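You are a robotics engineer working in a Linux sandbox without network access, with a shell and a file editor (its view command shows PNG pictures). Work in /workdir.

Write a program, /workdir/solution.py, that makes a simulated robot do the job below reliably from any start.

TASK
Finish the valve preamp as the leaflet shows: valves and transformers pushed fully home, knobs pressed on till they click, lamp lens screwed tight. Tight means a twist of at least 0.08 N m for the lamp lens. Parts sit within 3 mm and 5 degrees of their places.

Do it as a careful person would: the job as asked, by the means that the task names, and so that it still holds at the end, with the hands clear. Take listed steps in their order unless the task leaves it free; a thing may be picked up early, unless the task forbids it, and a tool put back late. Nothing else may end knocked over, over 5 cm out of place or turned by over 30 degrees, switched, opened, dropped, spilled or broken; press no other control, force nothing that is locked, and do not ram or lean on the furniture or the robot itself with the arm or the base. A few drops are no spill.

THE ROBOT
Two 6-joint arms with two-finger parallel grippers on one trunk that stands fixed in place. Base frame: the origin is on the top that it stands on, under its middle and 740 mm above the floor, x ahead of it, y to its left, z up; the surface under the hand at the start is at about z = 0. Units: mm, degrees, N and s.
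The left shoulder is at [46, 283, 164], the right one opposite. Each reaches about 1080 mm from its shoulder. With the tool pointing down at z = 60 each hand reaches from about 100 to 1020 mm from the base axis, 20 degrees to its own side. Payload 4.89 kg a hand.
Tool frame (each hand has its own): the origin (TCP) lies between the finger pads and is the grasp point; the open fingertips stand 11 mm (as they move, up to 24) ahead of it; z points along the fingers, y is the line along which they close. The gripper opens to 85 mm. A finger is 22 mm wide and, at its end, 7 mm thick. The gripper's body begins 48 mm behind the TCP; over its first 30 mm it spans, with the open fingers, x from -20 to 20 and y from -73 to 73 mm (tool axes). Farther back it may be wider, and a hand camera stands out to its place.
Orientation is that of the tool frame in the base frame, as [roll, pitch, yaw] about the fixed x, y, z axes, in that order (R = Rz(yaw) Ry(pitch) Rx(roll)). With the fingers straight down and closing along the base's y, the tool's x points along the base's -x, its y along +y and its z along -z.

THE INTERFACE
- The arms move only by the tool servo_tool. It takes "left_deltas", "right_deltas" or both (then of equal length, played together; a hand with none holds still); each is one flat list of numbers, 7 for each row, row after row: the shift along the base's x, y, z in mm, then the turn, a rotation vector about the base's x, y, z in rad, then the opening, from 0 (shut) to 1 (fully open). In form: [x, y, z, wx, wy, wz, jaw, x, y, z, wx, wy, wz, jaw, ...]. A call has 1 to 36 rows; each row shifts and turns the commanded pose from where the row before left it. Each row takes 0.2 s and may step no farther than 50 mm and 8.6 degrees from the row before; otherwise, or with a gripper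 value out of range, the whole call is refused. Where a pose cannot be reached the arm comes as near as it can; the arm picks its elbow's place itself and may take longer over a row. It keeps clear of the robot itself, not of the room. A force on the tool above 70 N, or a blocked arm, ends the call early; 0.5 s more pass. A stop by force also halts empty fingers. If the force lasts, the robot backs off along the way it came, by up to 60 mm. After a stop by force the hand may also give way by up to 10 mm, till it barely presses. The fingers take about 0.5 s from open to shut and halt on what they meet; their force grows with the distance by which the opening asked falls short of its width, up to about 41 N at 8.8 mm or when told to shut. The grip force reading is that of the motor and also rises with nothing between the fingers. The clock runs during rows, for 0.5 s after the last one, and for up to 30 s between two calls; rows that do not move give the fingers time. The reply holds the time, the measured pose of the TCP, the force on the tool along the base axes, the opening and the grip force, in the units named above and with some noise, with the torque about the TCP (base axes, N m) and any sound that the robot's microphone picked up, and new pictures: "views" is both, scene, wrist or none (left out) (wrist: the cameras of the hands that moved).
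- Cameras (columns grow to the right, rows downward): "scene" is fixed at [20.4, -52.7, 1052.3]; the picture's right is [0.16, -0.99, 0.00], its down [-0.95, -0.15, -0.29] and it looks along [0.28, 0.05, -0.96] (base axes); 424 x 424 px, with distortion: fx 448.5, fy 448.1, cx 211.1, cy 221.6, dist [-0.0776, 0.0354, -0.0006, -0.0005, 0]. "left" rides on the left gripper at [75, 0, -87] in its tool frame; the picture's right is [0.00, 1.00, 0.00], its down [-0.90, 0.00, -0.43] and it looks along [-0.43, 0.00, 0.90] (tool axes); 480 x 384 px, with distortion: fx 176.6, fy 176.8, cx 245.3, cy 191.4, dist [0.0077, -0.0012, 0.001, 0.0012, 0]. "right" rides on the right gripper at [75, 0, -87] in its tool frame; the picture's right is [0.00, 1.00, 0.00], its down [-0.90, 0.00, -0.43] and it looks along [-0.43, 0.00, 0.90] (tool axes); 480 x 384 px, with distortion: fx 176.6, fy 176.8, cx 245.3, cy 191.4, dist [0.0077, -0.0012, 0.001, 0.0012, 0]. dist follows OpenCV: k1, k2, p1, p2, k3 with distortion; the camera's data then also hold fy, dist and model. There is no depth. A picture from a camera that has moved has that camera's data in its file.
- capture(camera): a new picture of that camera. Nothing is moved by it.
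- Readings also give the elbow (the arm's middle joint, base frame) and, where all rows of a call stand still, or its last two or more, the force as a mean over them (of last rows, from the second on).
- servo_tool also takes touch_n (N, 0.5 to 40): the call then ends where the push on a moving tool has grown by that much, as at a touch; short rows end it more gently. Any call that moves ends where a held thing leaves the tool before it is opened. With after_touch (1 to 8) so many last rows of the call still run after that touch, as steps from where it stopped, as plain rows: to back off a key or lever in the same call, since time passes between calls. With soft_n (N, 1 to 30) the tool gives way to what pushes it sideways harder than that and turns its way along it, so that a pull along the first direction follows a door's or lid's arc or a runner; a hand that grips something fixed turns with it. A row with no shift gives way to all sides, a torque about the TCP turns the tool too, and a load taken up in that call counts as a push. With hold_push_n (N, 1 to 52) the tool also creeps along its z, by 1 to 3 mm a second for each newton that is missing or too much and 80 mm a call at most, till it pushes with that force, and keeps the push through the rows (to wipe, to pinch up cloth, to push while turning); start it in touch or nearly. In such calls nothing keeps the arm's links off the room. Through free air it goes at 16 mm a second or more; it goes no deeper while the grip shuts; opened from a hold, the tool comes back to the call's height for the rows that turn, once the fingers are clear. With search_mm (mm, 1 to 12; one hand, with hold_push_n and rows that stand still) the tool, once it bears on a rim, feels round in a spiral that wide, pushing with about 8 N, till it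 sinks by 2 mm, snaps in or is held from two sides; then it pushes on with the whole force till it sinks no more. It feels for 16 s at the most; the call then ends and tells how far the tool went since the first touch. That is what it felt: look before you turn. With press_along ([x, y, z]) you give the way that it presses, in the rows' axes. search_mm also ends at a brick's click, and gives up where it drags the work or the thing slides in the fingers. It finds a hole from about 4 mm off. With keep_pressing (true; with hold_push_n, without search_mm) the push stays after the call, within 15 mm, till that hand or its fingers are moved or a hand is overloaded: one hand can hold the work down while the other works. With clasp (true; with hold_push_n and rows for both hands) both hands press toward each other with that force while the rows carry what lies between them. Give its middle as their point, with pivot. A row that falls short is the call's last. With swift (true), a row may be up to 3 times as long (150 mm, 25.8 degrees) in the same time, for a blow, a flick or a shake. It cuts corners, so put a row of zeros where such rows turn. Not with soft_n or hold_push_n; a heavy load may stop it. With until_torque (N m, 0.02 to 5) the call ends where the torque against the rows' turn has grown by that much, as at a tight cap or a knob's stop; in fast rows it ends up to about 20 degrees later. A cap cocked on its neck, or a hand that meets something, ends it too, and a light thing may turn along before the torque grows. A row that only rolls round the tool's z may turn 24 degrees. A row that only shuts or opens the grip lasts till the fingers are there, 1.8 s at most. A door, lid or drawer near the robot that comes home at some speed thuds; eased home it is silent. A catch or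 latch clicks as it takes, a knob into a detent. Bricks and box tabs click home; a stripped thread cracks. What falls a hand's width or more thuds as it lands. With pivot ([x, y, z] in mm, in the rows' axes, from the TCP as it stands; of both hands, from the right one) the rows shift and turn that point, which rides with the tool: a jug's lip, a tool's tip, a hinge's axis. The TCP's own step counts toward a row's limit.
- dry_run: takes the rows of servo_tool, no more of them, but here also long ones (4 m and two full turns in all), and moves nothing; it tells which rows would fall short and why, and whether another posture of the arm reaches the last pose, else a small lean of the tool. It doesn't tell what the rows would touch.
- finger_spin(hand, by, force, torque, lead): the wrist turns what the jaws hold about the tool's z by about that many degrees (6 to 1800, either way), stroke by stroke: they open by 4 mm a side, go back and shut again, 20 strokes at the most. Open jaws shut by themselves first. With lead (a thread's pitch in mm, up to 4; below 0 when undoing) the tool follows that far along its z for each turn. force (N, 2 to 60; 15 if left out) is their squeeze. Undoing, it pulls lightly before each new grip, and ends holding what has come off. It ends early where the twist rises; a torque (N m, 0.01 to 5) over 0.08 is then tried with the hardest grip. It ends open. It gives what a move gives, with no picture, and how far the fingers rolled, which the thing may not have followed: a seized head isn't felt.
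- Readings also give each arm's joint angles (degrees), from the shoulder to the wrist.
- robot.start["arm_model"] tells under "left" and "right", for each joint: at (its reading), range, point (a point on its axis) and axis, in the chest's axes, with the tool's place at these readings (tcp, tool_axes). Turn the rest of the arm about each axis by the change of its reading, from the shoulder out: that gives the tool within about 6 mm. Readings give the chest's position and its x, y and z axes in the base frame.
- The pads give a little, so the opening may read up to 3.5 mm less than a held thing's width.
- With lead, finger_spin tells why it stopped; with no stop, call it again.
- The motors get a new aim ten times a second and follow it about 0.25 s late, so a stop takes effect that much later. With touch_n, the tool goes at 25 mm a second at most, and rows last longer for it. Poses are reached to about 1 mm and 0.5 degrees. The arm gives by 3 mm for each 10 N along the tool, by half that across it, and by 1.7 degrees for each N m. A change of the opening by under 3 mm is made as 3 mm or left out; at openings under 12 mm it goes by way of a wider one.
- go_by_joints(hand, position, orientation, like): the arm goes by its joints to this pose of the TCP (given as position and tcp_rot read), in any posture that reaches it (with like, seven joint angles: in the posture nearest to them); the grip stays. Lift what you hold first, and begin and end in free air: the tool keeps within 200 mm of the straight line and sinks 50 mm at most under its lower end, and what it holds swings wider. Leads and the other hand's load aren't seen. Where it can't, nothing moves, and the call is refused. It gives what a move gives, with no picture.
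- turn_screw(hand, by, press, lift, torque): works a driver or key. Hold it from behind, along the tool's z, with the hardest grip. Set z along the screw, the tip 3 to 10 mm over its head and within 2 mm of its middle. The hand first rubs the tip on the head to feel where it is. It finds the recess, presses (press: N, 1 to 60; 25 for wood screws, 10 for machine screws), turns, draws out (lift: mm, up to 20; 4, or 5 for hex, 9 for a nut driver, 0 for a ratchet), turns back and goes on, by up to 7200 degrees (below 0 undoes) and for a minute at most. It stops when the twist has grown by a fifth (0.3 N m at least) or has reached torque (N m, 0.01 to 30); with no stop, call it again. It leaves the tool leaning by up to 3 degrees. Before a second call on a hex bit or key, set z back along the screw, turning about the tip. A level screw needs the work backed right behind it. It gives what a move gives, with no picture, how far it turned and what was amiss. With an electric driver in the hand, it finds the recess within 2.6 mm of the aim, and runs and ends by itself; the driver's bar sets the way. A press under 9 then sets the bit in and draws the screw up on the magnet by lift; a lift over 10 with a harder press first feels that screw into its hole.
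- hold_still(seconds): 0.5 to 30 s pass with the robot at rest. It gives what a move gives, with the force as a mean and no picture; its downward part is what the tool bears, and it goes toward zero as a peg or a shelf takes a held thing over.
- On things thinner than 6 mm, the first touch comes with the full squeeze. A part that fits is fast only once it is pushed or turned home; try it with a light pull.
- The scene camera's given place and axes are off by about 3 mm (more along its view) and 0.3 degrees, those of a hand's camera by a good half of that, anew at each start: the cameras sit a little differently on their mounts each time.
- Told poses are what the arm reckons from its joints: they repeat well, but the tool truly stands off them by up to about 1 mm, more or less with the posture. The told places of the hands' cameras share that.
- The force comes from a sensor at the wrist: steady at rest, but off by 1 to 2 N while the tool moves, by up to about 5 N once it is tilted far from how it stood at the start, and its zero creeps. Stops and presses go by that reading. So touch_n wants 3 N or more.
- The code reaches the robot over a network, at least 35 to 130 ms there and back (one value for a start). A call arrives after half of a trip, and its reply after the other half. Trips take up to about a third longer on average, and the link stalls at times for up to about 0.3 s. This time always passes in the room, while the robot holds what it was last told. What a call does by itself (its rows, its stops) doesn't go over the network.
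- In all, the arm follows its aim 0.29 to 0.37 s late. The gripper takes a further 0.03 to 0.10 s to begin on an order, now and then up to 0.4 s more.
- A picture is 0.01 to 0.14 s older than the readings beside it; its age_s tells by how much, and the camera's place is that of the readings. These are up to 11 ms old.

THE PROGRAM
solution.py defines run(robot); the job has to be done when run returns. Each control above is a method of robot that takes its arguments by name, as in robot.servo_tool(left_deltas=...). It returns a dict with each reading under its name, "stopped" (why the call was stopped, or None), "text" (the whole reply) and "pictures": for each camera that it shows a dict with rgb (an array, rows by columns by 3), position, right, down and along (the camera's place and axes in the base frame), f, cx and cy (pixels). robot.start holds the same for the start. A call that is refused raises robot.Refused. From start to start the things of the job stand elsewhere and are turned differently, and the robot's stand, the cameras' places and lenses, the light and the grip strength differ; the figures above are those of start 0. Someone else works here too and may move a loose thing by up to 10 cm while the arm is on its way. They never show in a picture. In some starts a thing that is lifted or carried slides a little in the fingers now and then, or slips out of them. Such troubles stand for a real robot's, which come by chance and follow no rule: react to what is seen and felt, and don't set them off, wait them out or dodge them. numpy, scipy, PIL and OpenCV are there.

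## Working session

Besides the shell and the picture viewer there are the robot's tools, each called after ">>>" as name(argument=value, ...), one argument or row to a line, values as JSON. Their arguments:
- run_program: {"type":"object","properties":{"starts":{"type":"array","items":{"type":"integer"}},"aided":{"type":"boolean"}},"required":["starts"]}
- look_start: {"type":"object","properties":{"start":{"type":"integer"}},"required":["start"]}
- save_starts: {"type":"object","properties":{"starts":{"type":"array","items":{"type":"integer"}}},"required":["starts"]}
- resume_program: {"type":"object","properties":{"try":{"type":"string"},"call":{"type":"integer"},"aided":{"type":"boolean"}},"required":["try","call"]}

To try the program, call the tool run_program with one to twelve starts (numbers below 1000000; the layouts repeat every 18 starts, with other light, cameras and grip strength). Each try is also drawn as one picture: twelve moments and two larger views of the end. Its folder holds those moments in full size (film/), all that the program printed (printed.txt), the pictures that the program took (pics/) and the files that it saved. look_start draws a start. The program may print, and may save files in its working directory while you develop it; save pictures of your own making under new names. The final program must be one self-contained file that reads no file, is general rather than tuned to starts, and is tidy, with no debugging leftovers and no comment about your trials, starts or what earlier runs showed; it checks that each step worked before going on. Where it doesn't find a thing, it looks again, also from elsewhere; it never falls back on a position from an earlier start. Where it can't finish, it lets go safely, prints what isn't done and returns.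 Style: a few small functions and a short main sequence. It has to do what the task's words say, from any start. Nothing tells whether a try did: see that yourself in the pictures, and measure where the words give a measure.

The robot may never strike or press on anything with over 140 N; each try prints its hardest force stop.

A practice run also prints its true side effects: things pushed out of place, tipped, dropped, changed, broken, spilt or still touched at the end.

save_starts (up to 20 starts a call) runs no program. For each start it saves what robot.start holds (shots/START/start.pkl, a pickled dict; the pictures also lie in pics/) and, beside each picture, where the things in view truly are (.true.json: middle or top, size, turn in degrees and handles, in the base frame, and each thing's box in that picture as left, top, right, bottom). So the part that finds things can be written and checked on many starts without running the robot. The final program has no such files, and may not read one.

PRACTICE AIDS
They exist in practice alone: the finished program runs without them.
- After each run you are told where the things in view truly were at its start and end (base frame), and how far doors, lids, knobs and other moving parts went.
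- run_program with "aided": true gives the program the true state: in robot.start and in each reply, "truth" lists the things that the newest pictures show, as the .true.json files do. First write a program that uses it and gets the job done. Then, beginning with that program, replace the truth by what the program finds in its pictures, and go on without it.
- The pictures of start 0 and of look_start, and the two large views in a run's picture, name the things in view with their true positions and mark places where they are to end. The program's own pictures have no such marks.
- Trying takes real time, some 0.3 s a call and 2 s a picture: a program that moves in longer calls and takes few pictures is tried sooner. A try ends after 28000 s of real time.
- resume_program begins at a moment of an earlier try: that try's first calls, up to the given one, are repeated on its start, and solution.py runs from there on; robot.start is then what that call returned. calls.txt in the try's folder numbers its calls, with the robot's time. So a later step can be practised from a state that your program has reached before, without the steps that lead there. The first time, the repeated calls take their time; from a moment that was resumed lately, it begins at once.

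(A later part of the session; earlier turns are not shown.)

```bash
cd /workdir; cat src/60_plans.py src/70_world.py
```

```text
# ---------------------------------------------------------------- where a hand has room

HOVER = 45      # how far above its place a carried part waits


def fits(relief, p, R, opening, margin):
    """Whether the hand, at this pose and opening, has this much to spare."""
    points = hand_points(round(opening))
    cloud = p + points @ R.T
    return relief.headroom(cloud, margin) > 1.5 and relief.headroom(cloud[points[:, 2] < -60], 5) > 4


def room(relief, p, R, opening):
    return max(itertools.takewhile(lambda margin: fits(relief, p, R, opening, margin), (1, 2, 3, 5, 8)), default=0)


def reaches(relief, arm, p, R):
    links = arm.links(p, R)
    return links is not None and relief.headroom(links, 50) > 50 \
        and np.linalg.norm(np.r_[links, [p - 120 * R[:, 2]]][:, None] - arm.shunned, axis=-1).min() > 125


def in_free_air(relief, arm, p, R, margin=20):
    points = hand_points(round(arm.width))
    if arm.held:
        points = np.r_[points, arm.held.skin[::150]]
    cloud = p + points @ R.T
    return cloud[:, 2].min() > 38 and reaches(relief, arm, p, R) and relief.headroom(cloud, margin) > 15


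def route(relief, arm, p, R, via, height, margin):
    """The way up or down to this height, across and on to a pose, or None if it isn't clear."""
    stops = [(np.r_[arm.p[:2], height], arm.R), (np.r_[p[:2], height], R)]
    if all(in_free_air(relief, arm, *stop, margin) for stop in stops):
        if via:
            middle = np.r_[via, height]
            stops.insert(1, (middle, arm.rolled(middle, -Z, (arm.roll(*stops[0]) + arm.roll(*stops[1])) / 2)))
        poses = [pose for start, end in zip(stops, stops[1:]) for pose in arm.swing(start, end, 1.8 * margin)]
        if all(in_free_air(relief, arm, *pose, margin) for pose in poses):
            return poses[:1] * 2 + poses + poses[-1:] * 2 + [(p, R)]


def routes(relief, arm, p, R):
    """Ways to this pose: high ones, and low ones, on which the arms come less close to each other."""
    low, high = sorted((arm.p[2], p[2]))
    for margin, via in ((20, None), (20, (330, 0)), (20, (330, 200 * arm.sign)), (8, None), (8, (330, 0))):
        for heights in (np.arange(high, 450, 20), np.arange(min(low, 200), high - 10, 20)):
            yield from itertools.islice(filter(None, (route(relief, arm, p, R, via, height, margin) for height in heights)), 1)


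def leeway(p, R, twist):
    """Poses just round those through which a part is lowered to this pose and twisted there."""
    return [(p + height * Z + 8 * side, turn(Z, by) @ R) for height, by in ((HOVER, 0), (0, twist), (0, -twist)) for side in SIDES]


def aimed(arm, target, height, roll, z=-Z, sight=CAMERA_SIGHT):
    """The pose at which the hand's camera, from this far above, has the target on this line of sight."""
    p = target + height * Z
    for _ in range(4):
        R = arm.rolled(p, z, roll)
        p = target + R @ sight * height / (R[2] @ sight) - R @ CAMERA_MOUNT
    return p, R


def viewpoints(relief, arm, target, sights):
    """Poses all round from which the hand's camera sees the target from close by."""
    for roll, sight in itertools.product(range(-150, 151, 30), sights):
        for height in (170, 200, 240, 290):
            p, R = aimed(arm, target, height, roll, sight=sight)
            if in_free_air(relief, arm, p, R) and relief.headroom(np.linspace(target, p + R @ CAMERA_MOUNT, 40)[12:], 1) > 0:
                yield p, R
                break


@dataclass
class Grasp:
    """A pose of the open hand round a part. A direct one lets the part go on to its place without being put down."""
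    p: np.ndarray
    R: np.ndarray
    opening: float
    width: float
    back: float
    cost: float
    direct: bool = False

    @property
    def before(self):
        return self.p - self.back * self.R[:, 2]

    def penalty(self, part):
        """The extra cost of trying again what has failed on this part."""
        return 10 * sum(np.linalg.norm(self.p - other.p) < 15 and np.trace(self.R.T @ other.R) > 2 for other in part.balked)

    def room(self, relief):
        spare = room(relief, self.p, self.R, self.opening)
        return spare and min(spare, room(relief, (self.p + self.before) / 2, self.R, self.opening))


def side_frames(part):
    """Tool axes that point down at a lying part and close across it, both ways round."""
    down = unit(part.axis * part.axis[2] - Z)
    return [frame(down, sign * np.cross(part.axis, down)) for sign in (1, -1)]


def top_grasps(part, plain):
    kind, upright = part.kind, part.axis[2] > 0
    width = kind.width(kind.hold, kind.length) if upright else kind.width(0, kind.length - kind.hold)
    for yaw, pitch, aside, (slack, lift) in itertools.product(range(0, 360, 15), (0,) if plain else (0, 15, -15, 30, -30),
                                                              (0, 4, -4), ((14, 0), (7, 0), (10, 3))):
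        R = frame(-Z, heading(yaw)) @ turn(Y, pitch)
        height = kind.hold + lift + 6 + 5 * abs(np.sin(np.radians(pitch)))
        p = part.at(height if upright else kind.length - height) + R @ (aside, 0, 6 - tip_reach(width))
        cost = abs(pitch) / 8 + abs(aside) / 3 + (slack < 10) + lift
        yield Grasp(p, R, width + slack, width, kind.length - kind.hold + 20, cost, upright and pitch == lift == 0)


def side_grasps(part, plain):
    kind = part.kind
    leans = [(0, 0)] if plain else list(itertools.product((0, 15, -15, 30, -30), (0, 12, -12, 25, -25)))
    for (rank, height), upright, (pitch, roll), (slack, depth) in itertools.product(
            enumerate(kind.sides), side_frames(part), leans, ((14, 8), (7, 8), (7, 4))):
        width = kind.width(height - 11, height + 11)
        R = upright @ turn(Y, pitch) @ turn(X, roll)
        direct = 16 <= height <= kind.hold + 16 and width > 28 and -0.1 < R[:, 2] @ part.axis < 0.3
        cost = rank / 3 + abs(pitch) / 8 + abs(roll) / 10 + (slack < 10) + 2 * (depth < 8)
        yield Grasp(part.at(height) - (tip_reach(width) - depth) * R[:, 2], R, width + slack, width, 45, cost, direct)


def slanted_grasps(part, plain):
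    """Grasps from which a toppled knob or lens can be set down a quarter turn nearer to upright."""
    kind = part.kind
    width = kind.width(0 if part.standing else kind.hold, kind.length)
    frames = [frame(-Z, heading(yaw)) for yaw in range(0, 360, 30)] if part.standing else side_frames(part)
    for square, pitch, (slack, depth) in itertools.product(frames, (-30, 60, -38, 52, -1, 1), ((14, 8), (14, 6), (7, 6))):
        R, up, slant = square @ turn(Y, pitch), -np.sign(pitch) * square[:, 0], np.radians(abs(pitch))
        tips = part.position + (depth - 11 * np.sin(slant)) * square[:, 2] + (kind.hold - 11.5 + 11 * np.cos(slant)) * up
        if up @ part.axis > -0.5:
            cost = abs(pitch) / 30 + 8 * (abs(pitch) < 30) + (slack < 10) + (depth < 8)
            yield Grasp(tips - tip_reach(width) * R[:, 2], R, width + slack, width, 45, cost)


def grasps(relief, part, least, plain=False):
    """The grasps at which the fingers have at least this much to spare, best first."""
    if part.kind.pins:
        family = top_grasps if part.standing else side_grasps
    else:
        family = top_grasps if part.axis[2] > 0.75 else slanted_grasps
    found = []
    for grasp in family(part, plain):
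        spare = grasp.room(relief)
        if spare >= least:
            found.append(replace(grasp, cost=grasp.cost + grasp.penalty(part) + 12 / spare))
    return sorted(found, key=lambda grasp: grasp.cost)


def straddles(part):
    """Poses at which the nearly shut fingertips bear on the back of a lying part."""
    kind = part.kind
    for height, upright, roll, share in itertools.product(kind.sides, side_frames(part), (0, 12, -12, 25, -25), (0.6, 0.42)):
        width = kind.width(height - 11, height + 11)
        R = upright @ turn(X, roll)
        p = part.at(height) - (tip_reach(share * width) + width / 2 * np.sqrt(1 - share ** 2)) * R[:, 2]
        yield Grasp(p, R, share * width, width, 25, abs(height - 0.5 * kind.length) / 10 + abs(roll) / 10 + (share < 0.5))


def drags(relief, part, plain):
    """Ways (straddle, shift) to slide a hemmed-in part to where it can be grasped, best first."""
    found = []
    holds = [hold for hold in straddles(part) if fits(relief, hold.p, hold.R, hold.opening, 2)] if not part.standing else []
    skin = part.skin[::23]
    skin[:, 2] = np.maximum(skin[:, 2], 0) + 1.5

    def rubs(shift):
        return (np.min([relief.at(skin + shift + 2 * side) for side in SIDES], 0) > skin[:, 2]).sum()
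    along = np.degrees(np.arctan2(part.axis[1], part.axis[0]))
    for bearing in np.r_[along + np.arange(0, 360, 45), np.arange(0, 360, 90)]:
        left = holds
        for distance in range(8, 260, 8):
            shift = distance * heading(bearing)
            left = [hold for hold in left if fits(relief, hold.p + shift, hold.R, hold.opening, 2)]
            if not left or rubs(shift) > rubs(0 * shift) + 3:
                break
            if grasps(relief, part.moved(shift * (1 - 6 / distance)), 5 if plain else 3, plain):
                askew = abs(np.sin(np.radians(bearing - along)))
                found += [(hold.cost + hold.penalty(part) + distance / 20 + 2 * askew + 8 / room(relief, hold.p, hold.R, hold.opening),
                           hold, shift * min(1, 110 / distance)) for hold in left]
                break
    return [way[1:] for way in sorted(found, key=lambda way: way[0])]


def meetings(relief, giver, taker, held):
    """Poses at which the giver offers its part's top to the taker, with the hands leaning toward each other."""
    for height, x, y, bearing in itertools.product((110, 150, 200), (200, 250, 160, 320), (-30, -90, 30), (0, 20, -20)):
        across = heading(90.0 * taker.sign + bearing)
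        R = frame(-Z, across) @ frame(unit(Z - held.axis), Z + held.axis).T
        p = np.array([x, y, height]) - R @ held.position
        if in_free_air(relief, giver, p, R):
            for grasp in (end_grasp(held.moved(p, R), sign * R[:, 2]) for sign in (taker.sign, -taker.sign)):
                if all(in_free_air(relief, taker, q, grasp.R) for q in (grasp.p, grasp.before)):
                    yield (p, R), grasp


def end_grasp(part, closing):
    """The grasp that takes a part along its axis, from the top."""
    kind = part.kind
    width = kind.width(kind.hold, kind.length)
    return Grasp(part.at(kind.hold + tip_reach(width)), frame(-part.axis, closing), width + 26, width,
                 kind.length - kind.hold + 25, 0, True)


def resting(held, place, attitude):
    """The pose at which the held part, in this attitude, rests on the place."""
    R = attitude @ frame(held.axis, Y).T
    return place - R @ held.position * (1, 1, 0) - (held.skin[::45] @ R[2]).min() * Z, R


def placings(relief, arm, held, place, tilt=0, twist=0):
    """Poses, the roomiest first, at which the held part rests on the place and can be twisted this far either way."""
    found = []
    opening = held.kind.width(held.kind.hold if held.axis[2] < -0.75 else 0, held.kind.length) + 9
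    for yaw in range(0, 360, 15):
        poses = [resting(held, place, turn(Z, yaw + by) @ turn(Y, tilt)) for by in ((0, -twist, twist) if twist else (0,))]
        p, R = poses[0]
        if reaches(relief, arm, p, R) and reaches(relief, arm, p + 40 * Z, R) and abs(arm.roll(p, R)) + twist < 165:
            spare = min(room(relief, *pose, opening) for pose in poses)
            sideways = abs(R[:, 2] @ arm.wrist_axes(p, R[:, 2])[0])
            if spare and sideways < 0.7:
                found.append((12 / spare + sideways + abs(arm.roll(p, R)) / 300, p, R))
    return [pose[1:] for pose in sorted(found, key=lambda pose: pose[0])]


def gripped(part, p, R):
    """The part in the frame of a tool at this pose, once the pads have centred it."""
    held = part.relative(p, R)
    return replace(held, position=held.position * (1, 0, 1), axes=frame(unit(held.axis * (1, 0, 1)), Y))


def way_out(relief, part, grasp):
    """A small shift that takes a grasped part out from under whatever it lies against."""
    skin = part.skin[::23]

    def crowding(shift):
        return (relief.widened(8).at(skin + shift) > skin[:, 2] + 20).mean() + np.linalg.norm(shift) / 1000
    shifts = [shift for shift in 12 * heading(np.arange(0.0, 360, 30)) if fits(relief, grasp.p + shift, grasp.R, grasp.width, 2)
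              and (relief.at(skin + shift) < np.maximum(skin[:, 2], 0) + 3).all()]
    return min([0 * Z] + shifts, key=crowding)


def free_spots(relief):
    """Places on the table in front of the robot, the roomiest first."""
    spots = grid(np.array([220.0, -20, 0]), (120, 220), 20).reshape(-1, 3)
    clear = sum((relief.widened(margin).at(spots) == 0) * 1.0 for margin in (35, 50, 70, 95))
    order = np.argsort(np.linalg.norm(spots - (190, -20, 0), axis=1) / 80 - clear)
    return spots[order][clear[order] > 0]


# ---------------------------------------------------------------- keeping track of the bench

DOWN = np.diag([-1.0, 1.0, -1.0])
SWEEP = [(590, 340), (590, 200), (590, 60), (425, 60), (425, 200), (425, 340), (285, 340), (285, 200), (285, 60),
         (145, 60), (145, 200), (65, 130)]      # where the camera goes, mirrored for the right arm
WORK_AREA = np.array([370.0, -20]), (350, 400)
WHOLE_BENCH = np.array([340.0, 0]), (380, 500)


@lru_cache(3)
def relief_of(fixed, chassis, rack, loose, fitted):
    furniture = [thing.at(tops) for thing, tops in ((chassis, CHASSIS_TOPS), (rack, RACK_TOPS)) if thing]
    return fixed.plus(*furniture, *[part.skin for part in loose], *[chassis.at(part.skin) for part in fitted])


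def surroundings(stands, unknown):
    """The robot's own body, the leaflets' stands, the wall behind them, and a guess for what is still unseen."""
    x, y = np.ogrid[:Relief.SIZE[0], :Relief.SIZE[1]]
    wall = x + Relief.CORNER[0] > max([stand.position[0] + 105 for stand in stands], default=690)
    beyond = np.abs(y + Relief.CORNER[1]) > 520
    heights = np.maximum(np.float32(1100 * wall), np.float32(np.maximum(150 * beyond, unknown)))
    return Relief(heights).plus(ROBOT_TOPS, *[stand.at(STAND_TOPS) for stand in stands])


class Bench:
    """What is known about the bench, and the looking that keeps it up to date."""

    def __init__(self, robot):
        self.robot, self.arms = robot, [Arm(robot, "right"), Arm(robot, "left")]
        for arm in self.arms:
            arm.shunned = self.partner(arm).upper_arm(*self.partner(arm).rest)
        self.fixed = surroundings([], 230)
        self.chassis = self.rack = self.deck = None
        self.loose, self.fitted = [], {}      # fitted parts are kept by seat, in the chassis's frame
        self.mapped = False                   # all parts were found once, so all else is known not to belong to the job
        self.sweep_shifts = itertools.cycle([(0, 0, 0), (-35, 30, 0), (20, -45, -20)])
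        self.astray = set()                   # the kinds of which a part has been dropped or lost sight of
        self.letdowns = []                    # where a part seemed to be but could not be had

    def relief(self, *without):
        loose = tuple(part for part in self.loose if part not in without)
        return relief_of(self.fixed, self.chassis, self.rack, loose, tuple(self.fitted.values()))

    def partner(self, arm):
        return self.arms[1 - self.arms.index(arm)]

    def go(self, arm, p, R, then=()):
        """Travel to a pose if there is a way to it, and on from it; tell whether there was."""
        found = routes(self.relief(), arm, p, R)
        for poses in sorted(found, key=lambda poses: poses[0][0][2] // 50) if arm.held else found:      # parts are carried low
            if arm.can_follow(poses, then):
                arm.trail.append([(arm.p, arm.R)] + poses)
                arm.follow(poses)
                return True
        return False

    def retreats(self, arm):
        """Ways out of a tight spot: back along the last route, or a step aside."""
        if arm.trail and not arm.held:
            poses = arm.trail[-1]
            yield poses[np.argmin([np.linalg.norm(p - arm.p) for p, _ in poses])::-1], arm.trail[:-1]
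        for direction in (unit((arm.p - arm.base) * (1, 1, 0)), *SIDES):
            if in_free_air(self.relief(), arm, arm.p + 40 * direction, arm.R, 8):
                yield [(arm.p + 40 * direction, arm.R)], arm.trail

    def park(self, arm):
        """Go to rest, backing out first where there is no direct way."""
        for _ in range(len(arm.trail) + 5):
            if np.linalg.norm(arm.p - arm.rest[0]) < 10 or self.go(arm, *arm.rest):
                arm.trail = []
                return
            retreat = next((way for way in self.retreats(arm) if arm.can_follow(way[0])), None)
            if retreat is None:
                break
            poses, arm.trail = retreat
            arm.follow(poses)
        raise Setback(f"the {arm.side} arm has no way to its rest")

    def park_both(self):
        for arm in sorted(self.arms, key=lambda arm: -arm.sign * arm.p[1])[::-1]:
            self.park(arm)

    def picture(self, arm):
        view = View(arm, self.robot.capture(camera=arm.side)["pictures"][arm.side])
        view.hide_hand(self.partner(arm))
        if arm.held:
            view.hide(arm.held.moved(arm.p, arm.R).skin[::50])
        return view

    def look(self, arm, target, count=3, sights=(CAMERA_SIGHT,)):
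        """Pictures of a place from several sides."""
        self.park(self.partner(arm))
        if arm.opening < FULL_OPENING and not arm.held:
            if not fits(self.relief(), arm.p, arm.R, FULL_OPENING, 8):
                self.park(arm)
            arm.grip(FULL_OPENING)
        poses, views = list(viewpoints(self.relief(), arm, target, sights)), []

        def merit(pose):
            sight = target - pose[0] - pose[1] @ CAMERA_MOUNT
            novelty = sum(min(angle(sight, target - view.origin), 45) ** 0.5 for view in views)
            return novelty - pose[0][2] / 150 - abs(arm.roll(*pose) - arm.roll(arm.p, arm.R)) / 500
        while poses and len(views) < count:
            poses.sort(key=merit)
            if self.go(arm, *poses.pop()):
                views.append(self.picture(arm))
        return views

    def sweep(self):
        """Pictures of the whole bench from above, each time from other places."""
        views, shift = [], next(self.sweep_shifts)
        for arm in self.arms:
            self.park(self.partner(arm))
            for x, y in SWEEP:
                camera = np.add((x, y, 377.0), shift) * (1, arm.sign, 1)
                R = turn(Z, 130 * -arm.sign) @ DOWN if x > 500 else DOWN
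                if self.go(arm, camera - R @ CAMERA_MOUNT, R):
                    if arm.opening < FULL_OPENING:
                        arm.grip(FULL_OPENING)
                    views.append(self.picture(arm))
        return views

    def calibrate_hand(self, arm):
        """Learn how this hand's camera sits; give the chassis's place as this arm reckons it."""
        self.park(self.partner(arm))
        sights = [(0, -135, -Z), (50, -45, -Z), (-50, 45, -Z), (0, 135, -Z),
                  (-30, 0, unit(0.45 * X - Z)), (30, 0, unit(-0.45 * arm.sign * Y - Z))]
        poses = [aimed(arm, self.chassis.at((20, y, DECK_TOP)), 200, roll, z) for y, roll, z in sights]
        views = [self.picture(arm) for pose in poses if self.go(arm, *pose)]
        arm.hand_eye, chassis = calibrate(views, self.chassis)
        return views, chassis

    def get_bearings(self):
        """Find the chassis and the furniture, calibrate both cameras on the sockets, and take stock."""
        for arm in self.arms:
            if not in_free_air(self.relief(), arm, arm.p, arm.R):
                above = np.r_[arm.p[:2], max(arm.p[2], 320)]
                arm.follow([(above, arm.R), (np.minimum(above, (560, np.inf, np.inf)), arm.R)])
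        views = self.sweep()
        for arm in self.arms:
            arm.table_colour = table_colour([view for view in views if view.arm is arm])
        score, chassis = find_deck(views, Placed(350 * X, 0), bare_deck(), 400)
        if score < 0.35:
            raise Setback("the chassis was not found")
        self.chassis, self.fixed = chassis, surroundings(find_stands(views), 120)
        (_, left), (close, self.chassis) = (self.calibrate_hand(arm) for arm in self.arms[::-1])
        self.arms[1].shift_reckoning(self.chassis.position - left.position)
        self.deck = fine_detail(close, grid(self.chassis.at(DECK_TOP * Z), DECK_HALF, 1, self.chassis.axes), 1)
        for view in views:
            view.place(view.arm.hand_eye)
        self.take_stock(views)

    def take_stock(self, views):
        """Find the furniture, the parts that are still loose, and whatever else is in the way."""
        self.rack = find_rack(views)
        around = self.fixed if self.mapped else surroundings(find_stands(views), 0)
        self.loose = racked_parts(views, self.rack)
        for kind in KIT:
            if self.missing(kind) > 0:
                area = WHOLE_BENCH if kind in self.astray else WORK_AREA
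                for part in self.candidates(kind, views, around, *area, 2 * self.missing(kind) + 3):
                    if self.missing(kind) > 0 and part.seen and not self.taken(kind, around).widened(3).at(part.position):
                        self.loose.append(part)
        if not self.mapped:
            self.fixed = around.plus(other_things(views, self.ground(around).plus(*[part.skin for part in self.loose])))
        self.mapped = not self.lost()

    def ground(self, fixed):
        return relief_of(fixed, self.chassis, self.rack, (), tuple(self.fitted.values()))

    def taken(self, kind, fixed):
        """Where no further part of this kind can lie. Only one that has gone astray may be on the chassis."""
        built = relief_of(fixed, self.chassis, None, (), tuple(self.fitted.values())).heights > 60 * (kind in self.astray)
        return Relief(built | (fixed.heights > 0)).plus(*[part.skin for part in self.loose])

    def candidates(self, kind, views, fixed, middle, half, count):
        """The likeliest further parts of this kind in this area, best first."""
        ground, taken = self.ground(fixed), self.taken(kind, fixed)
        parts = loose_parts(kind, views, ground, taken, middle, half, count, kind in self.astray)
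        if kind in self.astray:
            parts = [any_way_up(part, views, ground) for part in parts if not taken.at(part.position)]
        return sorted((part for part in parts if not taken.at(part.position)), key=self.trust, reverse=True)

    def trust(self, part):
        return part.score * 0.7 ** sum(np.linalg.norm(part.position - place) < 25 for place in self.letdowns)

    def give_up(self, part):
        """Forget a part, which may have been something else, so that the whole bench is searched afresh."""
        self.loose = [other for other in self.loose if other is not part]
        self.letdowns.append(part.position)
        self.mapped = False

    def on_chassis(self):
        return [part for part in self.loose if self.chassis.covers(part.position)]

    def wanted(self, kind):
        """The parts of this kind that could be fitted next; one that lies on the chassis has to go first."""
        return [part for part in self.on_chassis() if part.kind is kind] or [part for part in self.loose if part.kind is kind]

    def missing(self, kind):
        return KIT[kind] - sum(part.kind is kind for part in [*self.loose, *self.fitted.values()])

    def lost(self):
        return {kind for kind in KIT if self.missing(kind) > 0}

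    def survey(self):
        views = self.sweep()
        self.find_chassis(views)
        self.take_stock(views)

    def chassis_in(self, views):
        """Where these pictures show the chassis, or None."""
        for view, part in itertools.product(views, self.fitted.values()):
            view.hide(self.chassis.at(part.skin[::50]))
        deck = grid(self.chassis.at(DECK_TOP * Z), DECK_HALF, 1, self.chassis.axes)
        shown = np.max([view.sample(view.clear, deck) for view in views], 0)
        score, chassis = match_deck(views, self.chassis, self.deck * shown, 1, 6, np.arange(-2.05, 2.1, 0.1))
        if score < 0.4 and len(views) > 2:
            score, chassis = find_deck(views, self.chassis, self.deck, 130)
        return chassis if score > 0.35 else None

    def find_chassis(self, views):
        chassis = self.chassis_in(views) if views else None
        if chassis is None:
            raise Setback("the chassis was not found")
        if chassis.gap(self.chassis) > 1.5:
            self.chassis = chassis

    def check_chassis(self, arm):
        """Glance at the chassis from over its front, and look at it from all sides if it seems to have moved."""
        views = self.look(arm, self.chassis.at((-70, 0, DECK_TOP)), 1)
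        chassis = views and self.chassis_in(views)
        if not chassis or chassis.gap(self.chassis) > 2.5:
            self.find_chassis(views + self.look(arm, self.chassis.at(DECK_TOP * Z), 3))

    def inspect(self, arm, part):
        """Look closely at a loose part and its neighbours, and note how they lie."""
        views = self.look(arm, part.position, 3, SIDELONG) or self.look(self.partner(arm), part.position, 3, SIDELONG)
        self.loose.remove(part)
        if not views:
            raise Setback(f"there is no view of the {part.kind.name}")
        if np.linalg.norm(part.position - self.rack.position) < 200:
            score, rack = settle_on_table(RACK, self.rack.position, self.rack.axes, views, 2)
            self.rack = rack if score > 0.15 else self.rack
        for k, other in enumerate(self.loose):
            if np.linalg.norm(other.position - part.position) < 110 and not other.inspected:
                fit = fit_part(other.kind, other.position, other.axes, views, 2)
                self.loose[k] = fit if fit.seen else other
        best = fit_part(part.kind, part.position, part.axes, views, 2.5)
        if part.kind in self.astray:
            best = any_way_up(best, views, self.ground(self.fixed))
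        for half, count in ((16, 2), (72, 3), (144, 3)):
            best = max([best] + self.candidates(part.kind, views, self.fixed, part.position, (half, half), count), key=self.trust)
            if best.seen and best.score > 1.35 * part.kind.faintest:
                break
        if not best.seen:
            self.give_up(part)
            raise Setback(f"the {part.kind.name} is not where it was")
        moved = np.linalg.norm(best.position - part.position)
        self.loose.append(replace(best, inspected=moved < 40, doubted=part.doubted and moved < 4, balked=part.balked))
```

```bash
cd /workdir; cat src/75_ways.py src/80_work.py src/90_main.py
```

```text
# ---------------------------------------------------------------- choosing what to do

TWIST = 25      # a plug's pins meet their holes every 45 degrees, so it is twisted this far either way


@dataclass
class Way:
    """One handling of a part. Without a finisher, it is only carried, or slid by the shift, to where there is room."""
    arm: Arm
    part: Part
    grasp: Grasp
    finisher: Arm = None
    shift: np.ndarray = None


def seated(kind, seat):
    """A part that is home, in the chassis's frame."""
    return Part(kind, np.r_[(SOCKETS | POSTS)[seat], kind.home + kind.length / 2], UPRIGHT)


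def can_reach(relief, arm, grasp, then=()):
    """Whether the arm gets from its rest to this grasp and on. Poses at which the robot is in its own way are remembered."""
    key = tuple(np.r_[grasp.p / 25, 4 * grasp.R.ravel()].round())
    if key in arm.barred or not all(reaches(relief, arm, p, grasp.R) for p in (grasp.p, grasp.before)):
        return False
    for poses in itertools.islice(routes(relief, arm, grasp.before, grasp.R), 2):
        if arm.can_follow(poses, [(grasp.p, grasp.R), *then]):
            arm.barred.discard(key)
            return True
        arm.barred.add(key)
    return False


def finishers(bench, kind, seat):
    """The arms that can bring such a part home, with reach to spare if any can."""
    home = seated(kind, seat).moved(bench.chassis.position, bench.chassis.axes)
    relief, grasp = bench.relief(*bench.on_chassis()), end_grasp(home, Y)
    for height in (170, 80):
        arms = [arm for arm in bench.arms if any(
            can_reach(relief, arm, replace(grasp, p=p, R=R, back=height), leeway(p, R, TWIST))
            for p, R in placings(relief, arm, gripped(home, grasp.p, grasp.R), home.at(0), 0, TWIST))]
        if arms:
            return arms
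    raise Setback(f"no hand reaches {seat}")


def direct_ways(bench, part, arms, least):
    """Ways to take a part straight to its seat. One that lies is passed from hand to hand to set it upright."""
    relief = bench.relief(part)
    if not part.kind.pins and np.ptp(relief.at(part.skin)) > 1:      # it may stand askew
        return
    for grasp, finisher in itertools.product(grasps(relief, part, least), arms):
        arm = finisher if part.standing else bench.partner(finisher)
        if grasp.direct and can_reach(relief, arm, grasp) \
                and (part.standing or any(meetings(relief, arm, finisher, gripped(part, grasp.p, grasp.R)))):
            yield Way(arm, part, grasp, finisher)


def clearing_ways(bench, part, least):
    """Ways to get a part out of a tight place."""
    relief = bench.relief(part)
    for grasp, arm in itertools.product(grasps(relief, part, least), bench.arms):
        if can_reach(relief, arm, grasp):
            yield Way(arm, part, grasp)
    for plain in (True, False):
        for (hold, shift), arm in itertools.product(drags(relief, part, plain), bench.arms):
            if reaches(relief, arm, hold.p + shift, hold.R) and can_reach(relief, arm, hold):
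                yield Way(arm, part, hold, shift=shift)


def blockers(bench, part):
    """The neighbours without which this part could be got at."""
    for other in bench.loose:
        if other is not part and np.linalg.norm(other.position - part.position) < 120:
            relief = bench.relief(part, other)
            if grasps(relief, part, 3) or drags(relief, part, True) or drags(relief, part, False):
                yield other


def ways(bench, kind, arms):
    """All ways to get on with a part of this kind, the safest first."""
    parts = sorted(bench.wanted(kind), key=lambda part: not part.inspected)
    for least in (3, 2, 1):
        for part in parts:
            yield from direct_ways(bench, part, arms, least)
        for part in parts:
            yield from clearing_ways(bench, part, least)
        for part in parts:
            for other in blockers(bench, part):
                yield from clearing_ways(bench, other, least)


# ---------------------------------------------------------------- handling the parts

def close_in(bench, way):
    """Bring the open hand to just short of a part and see that it is still there; give how far off it is."""
    arm, part, grasp = way.arm, way.part, way.grasp
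    bench.park(bench.partner(arm))
    arm.grip(grasp.opening)
    if not bench.go(arm, grasp.before, grasp.R):
        raise Setback(f"there is no way to the {part.kind.name}")
    arm.settle(grasp.before, grasp.R)
    spread = (2, 2, 0, 0, 0, 0) if part.standing else (2, 0, 2, 0, 3, 0)
    fit = Part(part.kind, *refine(part.kind.fine, part.position, part.axes, [bench.picture(arm)], spread))
    if not part.doubted and (fit.colour < 0.1 or np.linalg.norm(fit.position - part.position) > 5):
        part.inspected, part.doubted = False, True
        raise Setback(f"the {part.kind.name} seems to have moved")
    return fit.position - part.position


def take(arm, part, grasp):
    """Go from just short of a part to round it, and shut the fingers on it."""
    blocked = arm.feel(grasp.p, grasp.R, 6) and np.linalg.norm(arm.p - grasp.p) > 3
    if not blocked:
        arm.grip(0)
    if blocked or not -4.5 < arm.width - grasp.width < 2.5:
        arm.grip(grasp.opening)
        arm.follow([(grasp.before, grasp.R)], 15)
        part.balked += (grasp,)
        raise Mishap(part.kind, f"did not come into the {arm.side} hand")
    arm.held = gripped(part, arm.p, arm.R)


def pick_up(bench, way):
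    arm, part, grasp = way.arm, way.part, way.grasp
    close_in(bench, way)
    part.inspected = False
    take(arm, part, grasp)
    bench.loose.remove(part)
    aside = arm.p + way_out(bench.relief(), part, grasp) + Z
    arm.follow([(aside, arm.R), (aside + 40 * Z, arm.R)], 8)


def slide(bench, way):
    """Press the fingertips on the back of a lying part and draw it along the table."""
    arm, part, hold = way.arm, way.part, way.grasp
    close_in(bench, way)
    part.inspected = False
    if not arm.feel(hold.p + 6 * hold.R[:, 2], hold.R, 3) or np.linalg.norm(arm.p - hold.p) > 6:
        arm.shift(50 * Z)
        part.balked += (hold,)
        raise Mishap(part.kind, "was not under the fingertips")
    start = arm.p
    arm.press(6, arm.still(2) + arm.rows([(start + way.shift, arm.R)], 4.3, 5))
    part.position = part.position + 0.9 * (arm.p - start) * (1, 1, 0)
    bench.loose[bench.loose.index(part)] = replace(part)
    arm.shift(50 * Z, 8)


def bring_over(bench, arm, places, tilts=(0,), twist=0):
    """Carry the held part to just above the first of these places that will do; give the pose at which it rests there."""
    bench.park(bench.partner(arm))
    for tilt, place in itertools.product(tilts, places):
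        for p, R in placings(bench.relief(), arm, arm.held, place, tilt, twist)[:4]:
            if bench.go(arm, p + HOVER * Z, R, leeway(p, R, twist)):
                return p, R
    raise Setback(f"the {arm.side} arm can't bring the {arm.held.kind.name} to its place")


def let_go(arm):
    part, arm.held = arm.held.moved(arm.p, arm.R), None
    arm.grip(arm.width + 10)
    return replace(part, inspected=False)


def put_down(bench, arm):
    """Set the held part on a free spot of the table: a knob or the lens as nearly upright, a plug as nearly level as can be."""
    tilts = (90, -90, 75, -75, 60, -60, 105, -105, 120, -120, 0) if arm.held.kind.pins else (0, 90, -90, 180)
    p, R = bring_over(bench, arm, free_spots(bench.relief())[:40:4], tilts)
    arm.feel(p - 10 * Z, R, 4, step=2.5)
    bench.loose.append(let_go(arm))


def hand_over(bench, giver, taker):
    """Pass a part that is held from the side to the other hand, which takes it from the top."""
    for pose, grasp in itertools.islice(meetings(bench.relief(), giver, taker, giver.held), 0, 40, 5):
        taker.grip(grasp.opening)
        if bench.go(giver, *pose) and bench.go(taker, grasp.before - 50 * grasp.R[:, 2], grasp.R, [(grasp.p, grasp.R)]):
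            break
    else:
        raise Setback("the hands can't meet")
    part = giver.held.moved(giver.p, giver.R)
    grasp = end_grasp(part, grasp.R[:, 1])
    taker.settle(grasp.before, grasp.R)
    take(taker, part, grasp)
    let_go(giver)
    giver.shift(-80 * giver.R[:, 2])


def fetch(bench, kind, seat):
    """Get a part of this kind into a hand that can take it to the seat, making room first if need be."""
    bench.park_both()
    arms = finishers(bench, kind, seat)
    for _ in range(16):
        way = next(ways(bench, kind, arms), None)
        if way is None:
            break
        if not way.part.inspected:
            bench.inspect(way.arm, way.part)
        elif way.finisher:
            pick_up(bench, way)
            if way.finisher is not way.arm:
                hand_over(bench, way.arm, way.finisher)
            return way.finisher
        elif way.shift is None:
            pick_up(bench, way)
            put_down(bench, way.arm)
        else:
            slide(bench, way)
        bench.park_both()
    for part in bench.wanted(kind):
        bench.give_up(part)
    raise Setback(f"there is no way to get at a {kind.name}")


# ---------------------------------------------------------------- fitting the parts

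FUNNEL = 2.9      # the radius and depth of the cone in which a plug's spigot feels its hole
THREAD = 4.5      # how far the lens sinks as it is screwed in


def find_hole(relief, arm, p, R):
    """Dip the held part onto its seat, where the hole most likely is, until it sinks in; give the tool's height at a miss."""
    def distances(q):
        return np.linalg.norm((places - q)[:, :2], axis=1)
    places = np.array([p] + [q for q in grid(p, (8, 8), 0.5).reshape(-1, 3) if fits(relief, q + 10 * Z, R, arm.width, 1)])
    beside = places[np.abs(distances(p) - 4).argmin()]
    arm.settle(beside + 40 * Z, R)
    if not arm.feel(beside - 5 * Z, R, 4, step=2) or arm.p[2] > p[2] + 28:
        raise Mishap(arm.held.kind, "did not come down on its seat")
    dips, top = [arm.p], arm.p[2]
    for _ in range(30 if arm.held.kind.pins else 6):
        misfit = (distances(p) / 5) ** 2 + sum((np.maximum(FUNNEL - distances(q), 0) - top + q[2]) ** 2 for q in dips)
        lifted, over = (np.r_[q[:2], top + 3] for q in (arm.p, places[misfit.argmin()]))
        arm.feel(over - 8 * Z, R, 4, step=1.6, via=(lifted, lifted, over, over))
        dips, top = dips + [arm.p], max(top, arm.p[2])
        if not arm.held.kind.pins and arm.p[2] > top - 2.1:      # a long plug would pivot in the fingers
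            arm.press(8, arm.still(3), search_mm=5)
        if arm.p[2] < top - 2.1:
            return top
    raise Mishap(arm.held.kind, "did not find its seat")


def twist_in(arm, p, R, top):
    """With its spigot in the socket, twist a plug to and fro until its pins drop in."""
    for by in (TWIST, -TWIST, TWIST + 8, -TWIST - 8):
        lever = np.r_[(p + R @ arm.held.at(0) - arm.p)[:2], 0]
        arm.press(6, arm.still(1) + arm.rows([(arm.p, turn(Z, by) @ R)], 1, 2), until_torque=0.15, pivot=lever.tolist())
        arm.press(8, arm.still(5))
        if arm.p[2] < top - 6:
            return
    raise Mishap(arm.held.kind, "did not drop into its socket")


def click_home(bench, arm, part):
    """Let go of a part that stands in its seat, and press on its top with the shut fingers until it clicks."""
    let_go(arm)
    p = part.at(part.kind.length) + tip_reach(0) * Z
    arm.back_off(p[2] + 25 - arm.p[2])
    arm.grip(0)
    for force in (32, 48):
        arm.settle(p + 15 * Z, arm.R)
        arm.feel(p - 2 * Z, arm.R, 4, step=2)
        clicked = "snap" in arm.press(force, arm.still(12))["text"]
        height = arm.p[2] - p[2]
        arm.back_off(40)
        if clicked:
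            return
    if abs(height) > 2:
        bench.loose.append(part)
        raise Mishap(part.kind, "did not click home")


def free_turn(relief, arm, p, R, opening):
    """How far the open hand can roll back and forth from this pose."""
    def clear(degrees):
        rolled = R @ turn(Z, degrees)
        return fits(relief, p, rolled, opening, 2) and reaches(relief, arm, p, rolled)
    return [max(itertools.takewhile(clear, range(0, 65 * sign, 5 * sign)), key=abs, default=0) for sign in (-1, 1)]


def screw_in(bench, arm, lens, p, R):
    """Set the lens on its post and turn it until it is tight, in strokes that keep the fingers clear of its neighbours."""
    back, forth = free_turn(bench.relief(), arm, p, R, arm.width + 11)
    start = turn(-Z, back) @ R
    find_hole(bench.relief(), arm, p + (R - start) @ arm.held.position, start)
    centre = end_grasp(lens, Y).p + THREAD * Z
    centre += np.clip(arm.p - centre, -1.2, 1.2)
    let_go(arm)
    for turned in range(0, 2000, max(forth - back, 30)):
        arm.follow([(centre - min(turned / 300, THREAD - 1) * Z, start)])
        reply = arm.note(arm.robot.finger_spin(hand=arm.side, by=forth - back, force=20, torque=0.13, lead=1.2))
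        arm.opening = arm.width
        if "rose to the torque" in reply["text"] and turned > 500:      # sooner, it could only have caught on something
            return
    raise Mishap(LENS, "does not get tight")


def fit_home(bench, arm, seat):
    """Bring the held part over its seat and push or screw it home."""
    bench.check_chassis(arm)
    part = seated(arm.held.kind, seat).moved(bench.chassis.position, bench.chassis.axes)
    p, R = bring_over(bench, arm, [part.at(0)], twist=TWIST)
    if part.kind is LENS:
        screw_in(bench, arm, part, p, R)
    else:
        top = find_hole(bench.relief(), arm, p, R)
        if part.kind.pins:
            twist_in(arm, p, R, top)
        else:
            arm.press(8, arm.still(8))
        click_home(bench, arm, part)
    bench.fitted[seat] = seated(part.kind, seat)


def recover(bench):
    """Empty the hands safely, and look for whatever has been lost."""
    for arm in bench.arms:
        if arm.held:
            put_down(bench, arm)
    for part in bench.loose:
        if len(part.balked) > 2:
            bench.give_up(part)
    if bench.lost():
        bench.astray |= bench.lost()
        bench.survey()


# ---------------------------------------------------------------- the job

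LEAFLET = [(TALL, "RECTIFIER"), (SHORT, "DRIVER"), (SHORT, "OUTPUT"), (METAL, "GAIN A"), (METAL, "GAIN B"),
           (RED, "MIC IN"), (BLUE, "LINE OUT"), (KNOB, "first shaft"), (KNOB, "second shaft"), (KNOB, "third shaft"),
           (LENS, "POWER")]


def persist(bench, step, tries=14):
    """Do a step; after a setback, put things in order and try again."""
    for attempt in range(tries):
        try:
            if attempt and bench.rack:
                recover(bench)
            return step()
        except (Setback, bench.robot.Refused) as why:
            print(f"Setback: {why}")
            if isinstance(why, Mishap):
                bench.astray.add(why.kind)
    raise Setback("too many setbacks")


def run(robot):
    bench = Bench(robot)
    try:
        persist(bench, bench.get_bearings, 2)
        for kind, seat in LEAFLET:
            persist(bench, lambda: fit_home(bench, fetch(bench, kind, seat), seat))
    except Setback:
        print("Not done:", ", ".join(f"{kind.name} ({seat})" for kind, seat in LEAFLET if seat not in bench.fitted))
    for arm in bench.arms:
        with suppress(Setback, robot.Refused):
            if arm.held:
                put_down(bench, arm)
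    with suppress(Setback, robot.Refused):
        bench.park_both()
```

```bash
cd /workdir; ls runs/041_start97; cat dev/sm.sh; dev/sm.sh 041_start97 | tail -60 | cut -c1-220
```

```text
calls.txt
dry.txt
film
film.png
log.txt
pics
printed.txt
solution.py
state.pkl.gz
v0082.pkl
v0085.pkl
v0088.pkl
v0091.pkl
v0094.pkl
v0097.pkl
v0104.pkl
v0107.pkl
v0110.pkl
v0113.pkl
v0116.pkl
v0119.pkl
v0127.pkl
v0130.pkl
v0133.pkl
v0145.pkl
v0152.pkl
v0156.pkl
v0184.pkl
v0187.pkl
v0190.pkl
v0202.pkl
v0213.pkl
v0216.pkl
v0219.pkl
v0228.pkl
v0240.pkl
v0243.pkl
v0246.pkl
v0258.pkl
v0275.pkl
v0278.pkl
v0281.pkl
v0296.pkl
v0320.pkl
v0323.pkl
v0351.pkl
v0354.pkl
v0357.pkl
v0369.pkl
v0389.pkl
v0392.pkl
v0395.pkl
v0409.pkl
v0434.pkl
v0437.pkl
v0465.pkl
v0468.pkl
v0471.pkl
v0482.pkl
v0490.pkl
v0493.pkl
v0525.pkl
v0528.pkl
v0531.pkl
v0543.pkl
v0550.pkl
v0553.pkl
v0583.pkl
v0586.pkl
v0589.pkl
v0600.pkl
v0611.pkl
v0614.pkl
v0617.pkl
v0630.pkl
v0651.pkl
v0654.pkl
v0657.pkl
v0660.pkl
v0663.pkl
v0666.pkl
v0669.pkl
v0672.pkl
v0675.pkl
v0678.pkl
v0681.pkl
v0684.pkl
v0692.pkl
v0695.pkl
v0698.pkl
v0701.pkl
v0704.pkl
v0707.pkl
v0710.pkl
v0713.pkl
v0716.pkl
v0719.pkl
v0722.pkl
v0725.pkl
v0734.pkl
v0737.pkl
v0745.pkl
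v0757.pkl
v0783.pkl
v0786.pkl
v0815.pkl
v0818.pkl
v0821.pkl
v0824.pkl
v0827.pkl
v0830.pkl
v0833.pkl
v0836.pkl
v0839.pkl
v0842.pkl
v0845.pkl
v0848.pkl
v0856.pkl
v0859.pkl
v0862.pkl
v0865.pkl
v0868.pkl
v0871.pkl
v0874.pkl
v0877.pkl
v0880.pkl
v0883.pkl
v0886.pkl
v0889.pkl
v0898.pkl
v0901.pkl
v0904.pkl
v0916.pkl
v0927.pkl
v0930.pkl
v0933.pkl
v0946.pkl
v0957.pkl
v0965.pkl
v0968.pkl
v0981.pkl
v0992.pkl
v0995.pkl
v0998.pkl
v1009.pkl
v1020.pkl
v1023.pkl
v1026.pkl
v1039.pkl
v1050.pkl
v1053.pkl
v1056.pkl
v1079.pkl
v1090.pkl
v1093.pkl
v1096.pkl
v1107.pkl
v1133.pkl
v1136.pkl
v1165.pkl
v1168.pkl
v1171.pkl
v1182.pkl
v1189.pkl
v1192.pkl
v1219.pkl
v1223.pkl
v1228.pkl
v1239.pkl
v1255.pkl
v1258.pkl
v1261.pkl
v1264.pkl
v1267.pkl
v1270.pkl
v1273.pkl
v1276.pkl
v1279.pkl
v1282.pkl
v1285.pkl
v1288.pkl
v1296.pkl
v1299.pkl
v1302.pkl
v1305.pkl
v1308.pkl
v1311.pkl
v1314.pkl
v1317.pkl
v1320.pkl
v1323.pkl
v1326.pkl
v1329.pkl
v1338.pkl
v1342.pkl
v1347.pkl
v1358.pkl
v1372.pkl
v1375.pkl
v1378.pkl
v1381.pkl
v1384.pkl
v1387.pkl
v1390.pkl
v1393.pkl
v1396.pkl
v1399.pkl
v1402.pkl
v1405.pkl
v1411.pkl
v1414.pkl
v1417.pkl
v1420.pkl
v1423.pkl
v1426.pkl
v1429.pkl
v1432.pkl
v1435.pkl
v1438.pkl
v1441.pkl
v1444.pkl
v1453.pkl
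v1457.pkl
v1462.pkl
v1473.pkl
v1481.pkl
v1492.pkl
v1495.pkl
v1498.pkl
v1501.pkl
v1504.pkl
v1507.pkl
v1510.pkl
v1513.pkl
v1516.pkl
v1519.pkl
v1522.pkl
v1525.pkl
v1531.pkl
v1534.pkl
v1537.pkl
v1540.pkl
v1543.pkl
v1546.pkl
v1549.pkl
v1552.pkl
v1555.pkl
v1558.pkl
v1561.pkl
v1564.pkl
v1574.pkl
v1577.pkl
v1580.pkl
v1592.pkl
v1610.pkl
v1613.pkl
v1616.pkl
v1627.pkl
v1643.pkl
v1646.pkl
v1649.pkl
v1652.pkl
v1655.pkl
v1658.pkl
v1661.pkl
v1664.pkl
v1667.pkl
v1670.pkl
v1673.pkl
v1676.pkl
v1682.pkl
v1685.pkl
v1688.pkl
v1691.pkl
v1694.pkl
v1697.pkl
v1700.pkl
v1703.pkl
v1706.pkl
v1709.pkl
v1712.pkl
v1715.pkl
v1725.pkl
v1728.pkl
v1731.pkl
v1743.pkl
v1757.pkl
v1760.pkl
v1763.pkl
v1766.pkl
v1769.pkl
v1772.pkl
v1775.pkl
v1778.pkl
v1781.pkl
v1784.pkl
v1787.pkl
v1790.pkl
v1796.pkl
v1799.pkl
v1802.pkl
v1805.pkl
v1808.pkl
v1811.pkl
v1814.pkl
v1817.pkl
v1820.pkl
v1823.pkl
v1826.pkl
v1829.pkl
v1839.pkl
v1842.pkl
v1845.pkl
v1857.pkl
v1864.pkl
v1868.pkl
v1896.pkl
v1899.pkl
v1902.pkl
v1911.pkl
v1926.pkl
v1929.pkl
v1932.pkl
v1935.pkl
v1938.pkl
v1941.pkl
v1944.pkl
v1947.pkl
v1950.pkl
v1953.pkl
v1956.pkl
v1959.pkl
v1965.pkl
v1968.pkl
v1971.pkl
v1974.pkl
v1977.pkl
v1980.pkl
v1983.pkl
v1986.pkl
v1989.pkl
v1992.pkl
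v1995.pkl
v1998.pkl
v2007.pkl
v2010.pkl
v2013.pkl
v2021.pkl
v2038.pkl
v2041.pkl
v2044.pkl
v2055.pkl
v2068.pkl
v2071.pkl
v2074.pkl
v2077.pkl
v2080.pkl
v2083.pkl
v2086.pkl
v2089.pkl
v2092.pkl
v2095.pkl
v2098.pkl
v2101.pkl
v2107.pkl
v2110.pkl
v2113.pkl
v2116.pkl
v2119.pkl
v2122.pkl
v2125.pkl
v2128.pkl
v2131.pkl
v2134.pkl
v2137.pkl
v2140.pkl
v2149.pkl
v2152.pkl
v2155.pkl
v2166.pkl
v2179.pkl
v2182.pkl
v2185.pkl
v2188.pkl
v2191.pkl
v2194.pkl
v2197.pkl
v2200.pkl
v2203.pkl
v2206.pkl
v2209.pkl
v2212.pkl
v2218.pkl
v2221.pkl
v2224.pkl
v2227.pkl
v2230.pkl
v2233.pkl
v2236.pkl
v2239.pkl
v2242.pkl
v2245.pkl
v2248.pkl
v2251.pkl
v2260.pkl
v2263.pkl
v2266.pkl
v2279.pkl
v2297.pkl
v2300.pkl
v2303.pkl
v2314.pkl
v2331.pkl
v2334.pkl
v2337.pkl
v2348.pkl
v2363.pkl
v2366.pkl
v2369.pkl
v2372.pkl
v2375.pkl
v2378.pkl
v2381.pkl
v2384.pkl
v2387.pkl
v2390.pkl
v2393.pkl
v2396.pkl
v2402.pkl
v2405.pkl
v2408.pkl
v2411.pkl
v2414.pkl
v2417.pkl
v2420.pkl
v2423.pkl
v2426.pkl
v2429.pkl
v2432.pkl
v2435.pkl
v2444.pkl
v2447.pkl
v2450.pkl
v2462.pkl
v2477.pkl
v2480.pkl
v2483.pkl
v2486.pkl
v2489.pkl
v2492.pkl
v2495.pkl
v2498.pkl
v2501.pkl
v2504.pkl
v2507.pkl
v2510.pkl
v2516.pkl
v2519.pkl
v2522.pkl
v2525.pkl
v2528.pkl
v2531.pkl
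v2534.pkl
v2537.pkl
v2540.pkl
v2543.pkl
v2546.pkl
v2549.pkl
v2558.pkl
v2561.pkl
v2564.pkl
v2576.pkl
v2595.pkl
v2598.pkl
v2601.pkl
v2614.pkl
v2633.pkl
v2636.pkl
v2639.pkl
v2651.pkl
v2662.pkl
v2665.pkl
v2668.pkl
v2674.pkl
v2677.pkl
v2680.pkl
v2683.pkl
v2686.pkl
v2689.pkl
v2692.pkl
v2695.pkl
v2698.pkl
v2701.pkl
v2704.pkl
v2707.pkl
v2715.pkl
v2718.pkl
v2721.pkl
v2724.pkl
v2727.pkl
v2730.pkl
v2733.pkl
v2736.pkl
v2739.pkl
v2742.pkl
v2745.pkl
v2748.pkl
v2757.pkl
v2760.pkl
v2763.pkl
v2775.pkl
v2793.pkl
v2796.pkl
v2799.pkl
v2810.pkl
v2824.pkl
v2827.pkl
v2830.pkl
v2833.pkl
v2836.pkl
v2839.pkl
v2842.pkl
v2845.pkl
v2848.pkl
v2851.pkl
v2854.pkl
v2857.pkl
v2863.pkl
v2866.pkl
v2869.pkl
v2872.pkl
v2875.pkl
v2878.pkl
v2881.pkl
v2884.pkl
v2887.pkl
v2890.pkl
v2893.pkl
v2896.pkl
v2905.pkl
v2908.pkl
v2911.pkl
v2923.pkl
v2930.pkl
v2942.pkl
v2945.pkl
v2948.pkl
v2951.pkl
v2954.pkl
v2957.pkl
v2960.pkl
v2963.pkl
v2966.pkl
v2969.pkl
v2972.pkl
v2975.pkl
v2981.pkl
v2984.pkl
v2987.pkl
v2990.pkl
v2993.pkl
v2996.pkl
v2999.pkl
v3002.pkl
v3005.pkl
v3008.pkl
v3011.pkl
v3014.pkl
v3024.pkl
v3027.pkl
v3030.pkl
v3042.pkl
v3049.pkl
v3052.pkl
v3079.pkl
v3082.pkl
v3085.pkl
v3097.pkl
#!/bin/bash
# compact log: sm.sh run_folder [from_call] [to_call]
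awk -v a=${2:-0} -v b=${3:-99999} '$1>=a && $1<=b' /workdir/runs/$1/log.txt | grep -v -E "P32 .*snap|P6 foot|fingers rolled: 1[0-9][0-9]|w 0.0 P foot 0.0 stopped in row 1[01] |  chassis 1 score 0.[5-9]" | sed -e 's/ glass valve//; s/ax(0.00 0.00 1.00)//; s/ax(-0.00 0.00 1.00)//; s/ax(0.00 -0.00 1.00)//' | cut -c1-${W:-170}
2911 5730 inspect r knob(161 -20 10)  c0.63 e0.40 moved (0.6 -0.7 0.0) err(0.6 0.5 0.0) tilt0
2915 5746 WAY r knob(161 -20 10)  c0.63 e0.40 room8 lean0 at30 open35 fin r
2923 5761  last look (0.1 -0.1 0.0) c0.29 e0.44 err(0.6 0.5 0.0) tilt0
2926 5766  take r w 20.9 of 21.5 miss (0.2 1.0 0.5) F (0.9 0.9 -1.8) held (-1.1 -0.0 20.3) (0.00 -0.00 -1.00)
2930 5774  chassis 1 score 0.43 ('(0.8 0.0 0.0)', 'gap 1.7')
2932 5776 INJECTED DROP knob (281 210 113) (-0.00 0.01 1.00)
2936 5781 !!! SETBACK the knob was dropped on purpose 
2936 5781 RECOVER
3014 5884  chassis 24 score 0.52 ('(-0.7 0.2 0.0)', 'gap 0.8')
3014 5884  any way knob(280 211 62)  c0.55 e0.49
3014 5884  any way knob(672 -125 11) ax(-0.03 0.99 -0.10) c0.30 e0.25
3014 5884  any way knob(612 -137 7) ax(-0.24 -0.96 -0.12) c0.27 e0.29
3014 5884  any way knob(254 304 12) ax(1.00 -0.08 0.01) c0.25 e0.26
3014 5884 stock chassis (350.5 205.5 -0.3) -0.07 rack (369.9 -94.5 0.0) off (0.7 0.8 -1.2) 2 lam(483 129 10); kno(280 211 62)
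3014 5884 ===== knob third shaft real 7449 dry 26 MB 334 cpu 842
3030 5942  any way knob(281 211 62)  c0.51 e0.50
3030 5942  any way knob(281 211 62)  c0.51 e0.50
3030 5942 inspect r knob(281 211 62)  c0.51 e0.50 moved (1.0 -0.1 0.0) err(0.8 0.7 -0.3) tilt0
3034 5959 WAY r knob(281 211 62)  c0.51 e0.50 room8 lean0 at30 open35 fin r
3042 5974  last look (-0.1 0.5 0.0) c0.30 e0.40 err(0.8 0.7 -0.3) tilt0
3045 5979  take r w 20.9 of 21.5 miss (-0.3 0.5 0.2) F (1.0 1.0 -1.3) held (0.2 -0.0 19.9) (0.01 -0.00 -1.00)
3052 5989  seat r roll 41 w 20.9 err(0.6 0.0 -0.6) tilt0
3057 6000  hole at (0.2 -0.4 7.5) tool (-0.0 -0.5 -7.5) dips 2 (12.5 7.5)
3058 6003    r (290.9 170.5 84.7) F (1.5 0.6 5.9) w 20.9 P8 foot 55.1 
3069 6020  HOME 
3069 6020 ===== lamp lens POWER real 7614 dry 26 MB 334 cpu 850
3085 6046 inspect r lamp (484 130 10)  c0.35 e0.63 moved (0.9 0.6 0.0) err(1.1 1.0 0.0) tilt0
3089 6056 WAY r lamp (484 130 10)  c0.35 e0.63 room8 lean30 at28 open35 carry
3097 6070  last look (0.6 -0.9 0.0) c0.49 e0.64 err(1.1 1.0 0.0) tilt0
3100 6075  take r w 20.4 of 21.2 miss (-0.9 0.3 -0.5) F (1.0 0.5 -0.2) held (-1.4 0.0 19.2) (0.50 0.00 -0.86)
3101 6078 !!! SETBACK the right arm can't bring the lamp lens to its place 
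3101 6078 RECOVER
3101 6078 !!! SETBACK the right arm can't bring the lamp lens to its place 
3101 6078 RECOVER
3101 6078 !!! SETBACK the right arm can't bring the lamp lens to its place 
3101 6078 RECOVER
3101 6078 !!! SETBACK the right arm can't bring the lamp lens to its place 
3101 6078 RECOVER
3101 6078 !!! SETBACK the right arm can't bring the lamp lens to its place 
3101 6078 RECOVER
3101 6078 !!! SETBACK the right arm can't bring the lamp lens to its place 
3101 6078 RECOVER
3101 6078 !!! SETBACK the right arm can't bring the lamp lens to its place 
3101 6078 RECOVER
3101 6078 !!! SETBACK the right arm can't bring the lamp lens to its place 
3101 6078 RECOVER
3101 6078 !!! SETBACK the right arm can't bring the lamp lens to its place 
3101 6078 RECOVER
3101 6078 !!! SETBACK the right arm can't bring the lamp lens to its place 
3101 6078 RECOVER
3101 6078 !!! SETBACK the right arm can't bring the lamp lens to its place 
3101 6078 RECOVER
3101 6078 !!! SETBACK the right arm can't bring the lamp lens to its place 
3101 6078 RECOVER
3101 6078 !!! SETBACK the right arm can't bring the lamp lens to its place 
3101 6078 RECOVER
3101 6078 !!! SETBACK the right arm can't bring the lamp lens to its place 
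3101 6078 !!! SETBACK too many setbacks 
3101 6078 !!! SETBACK the right arm can't bring the lamp lens to its place 
3104 6100 end real 7742
```

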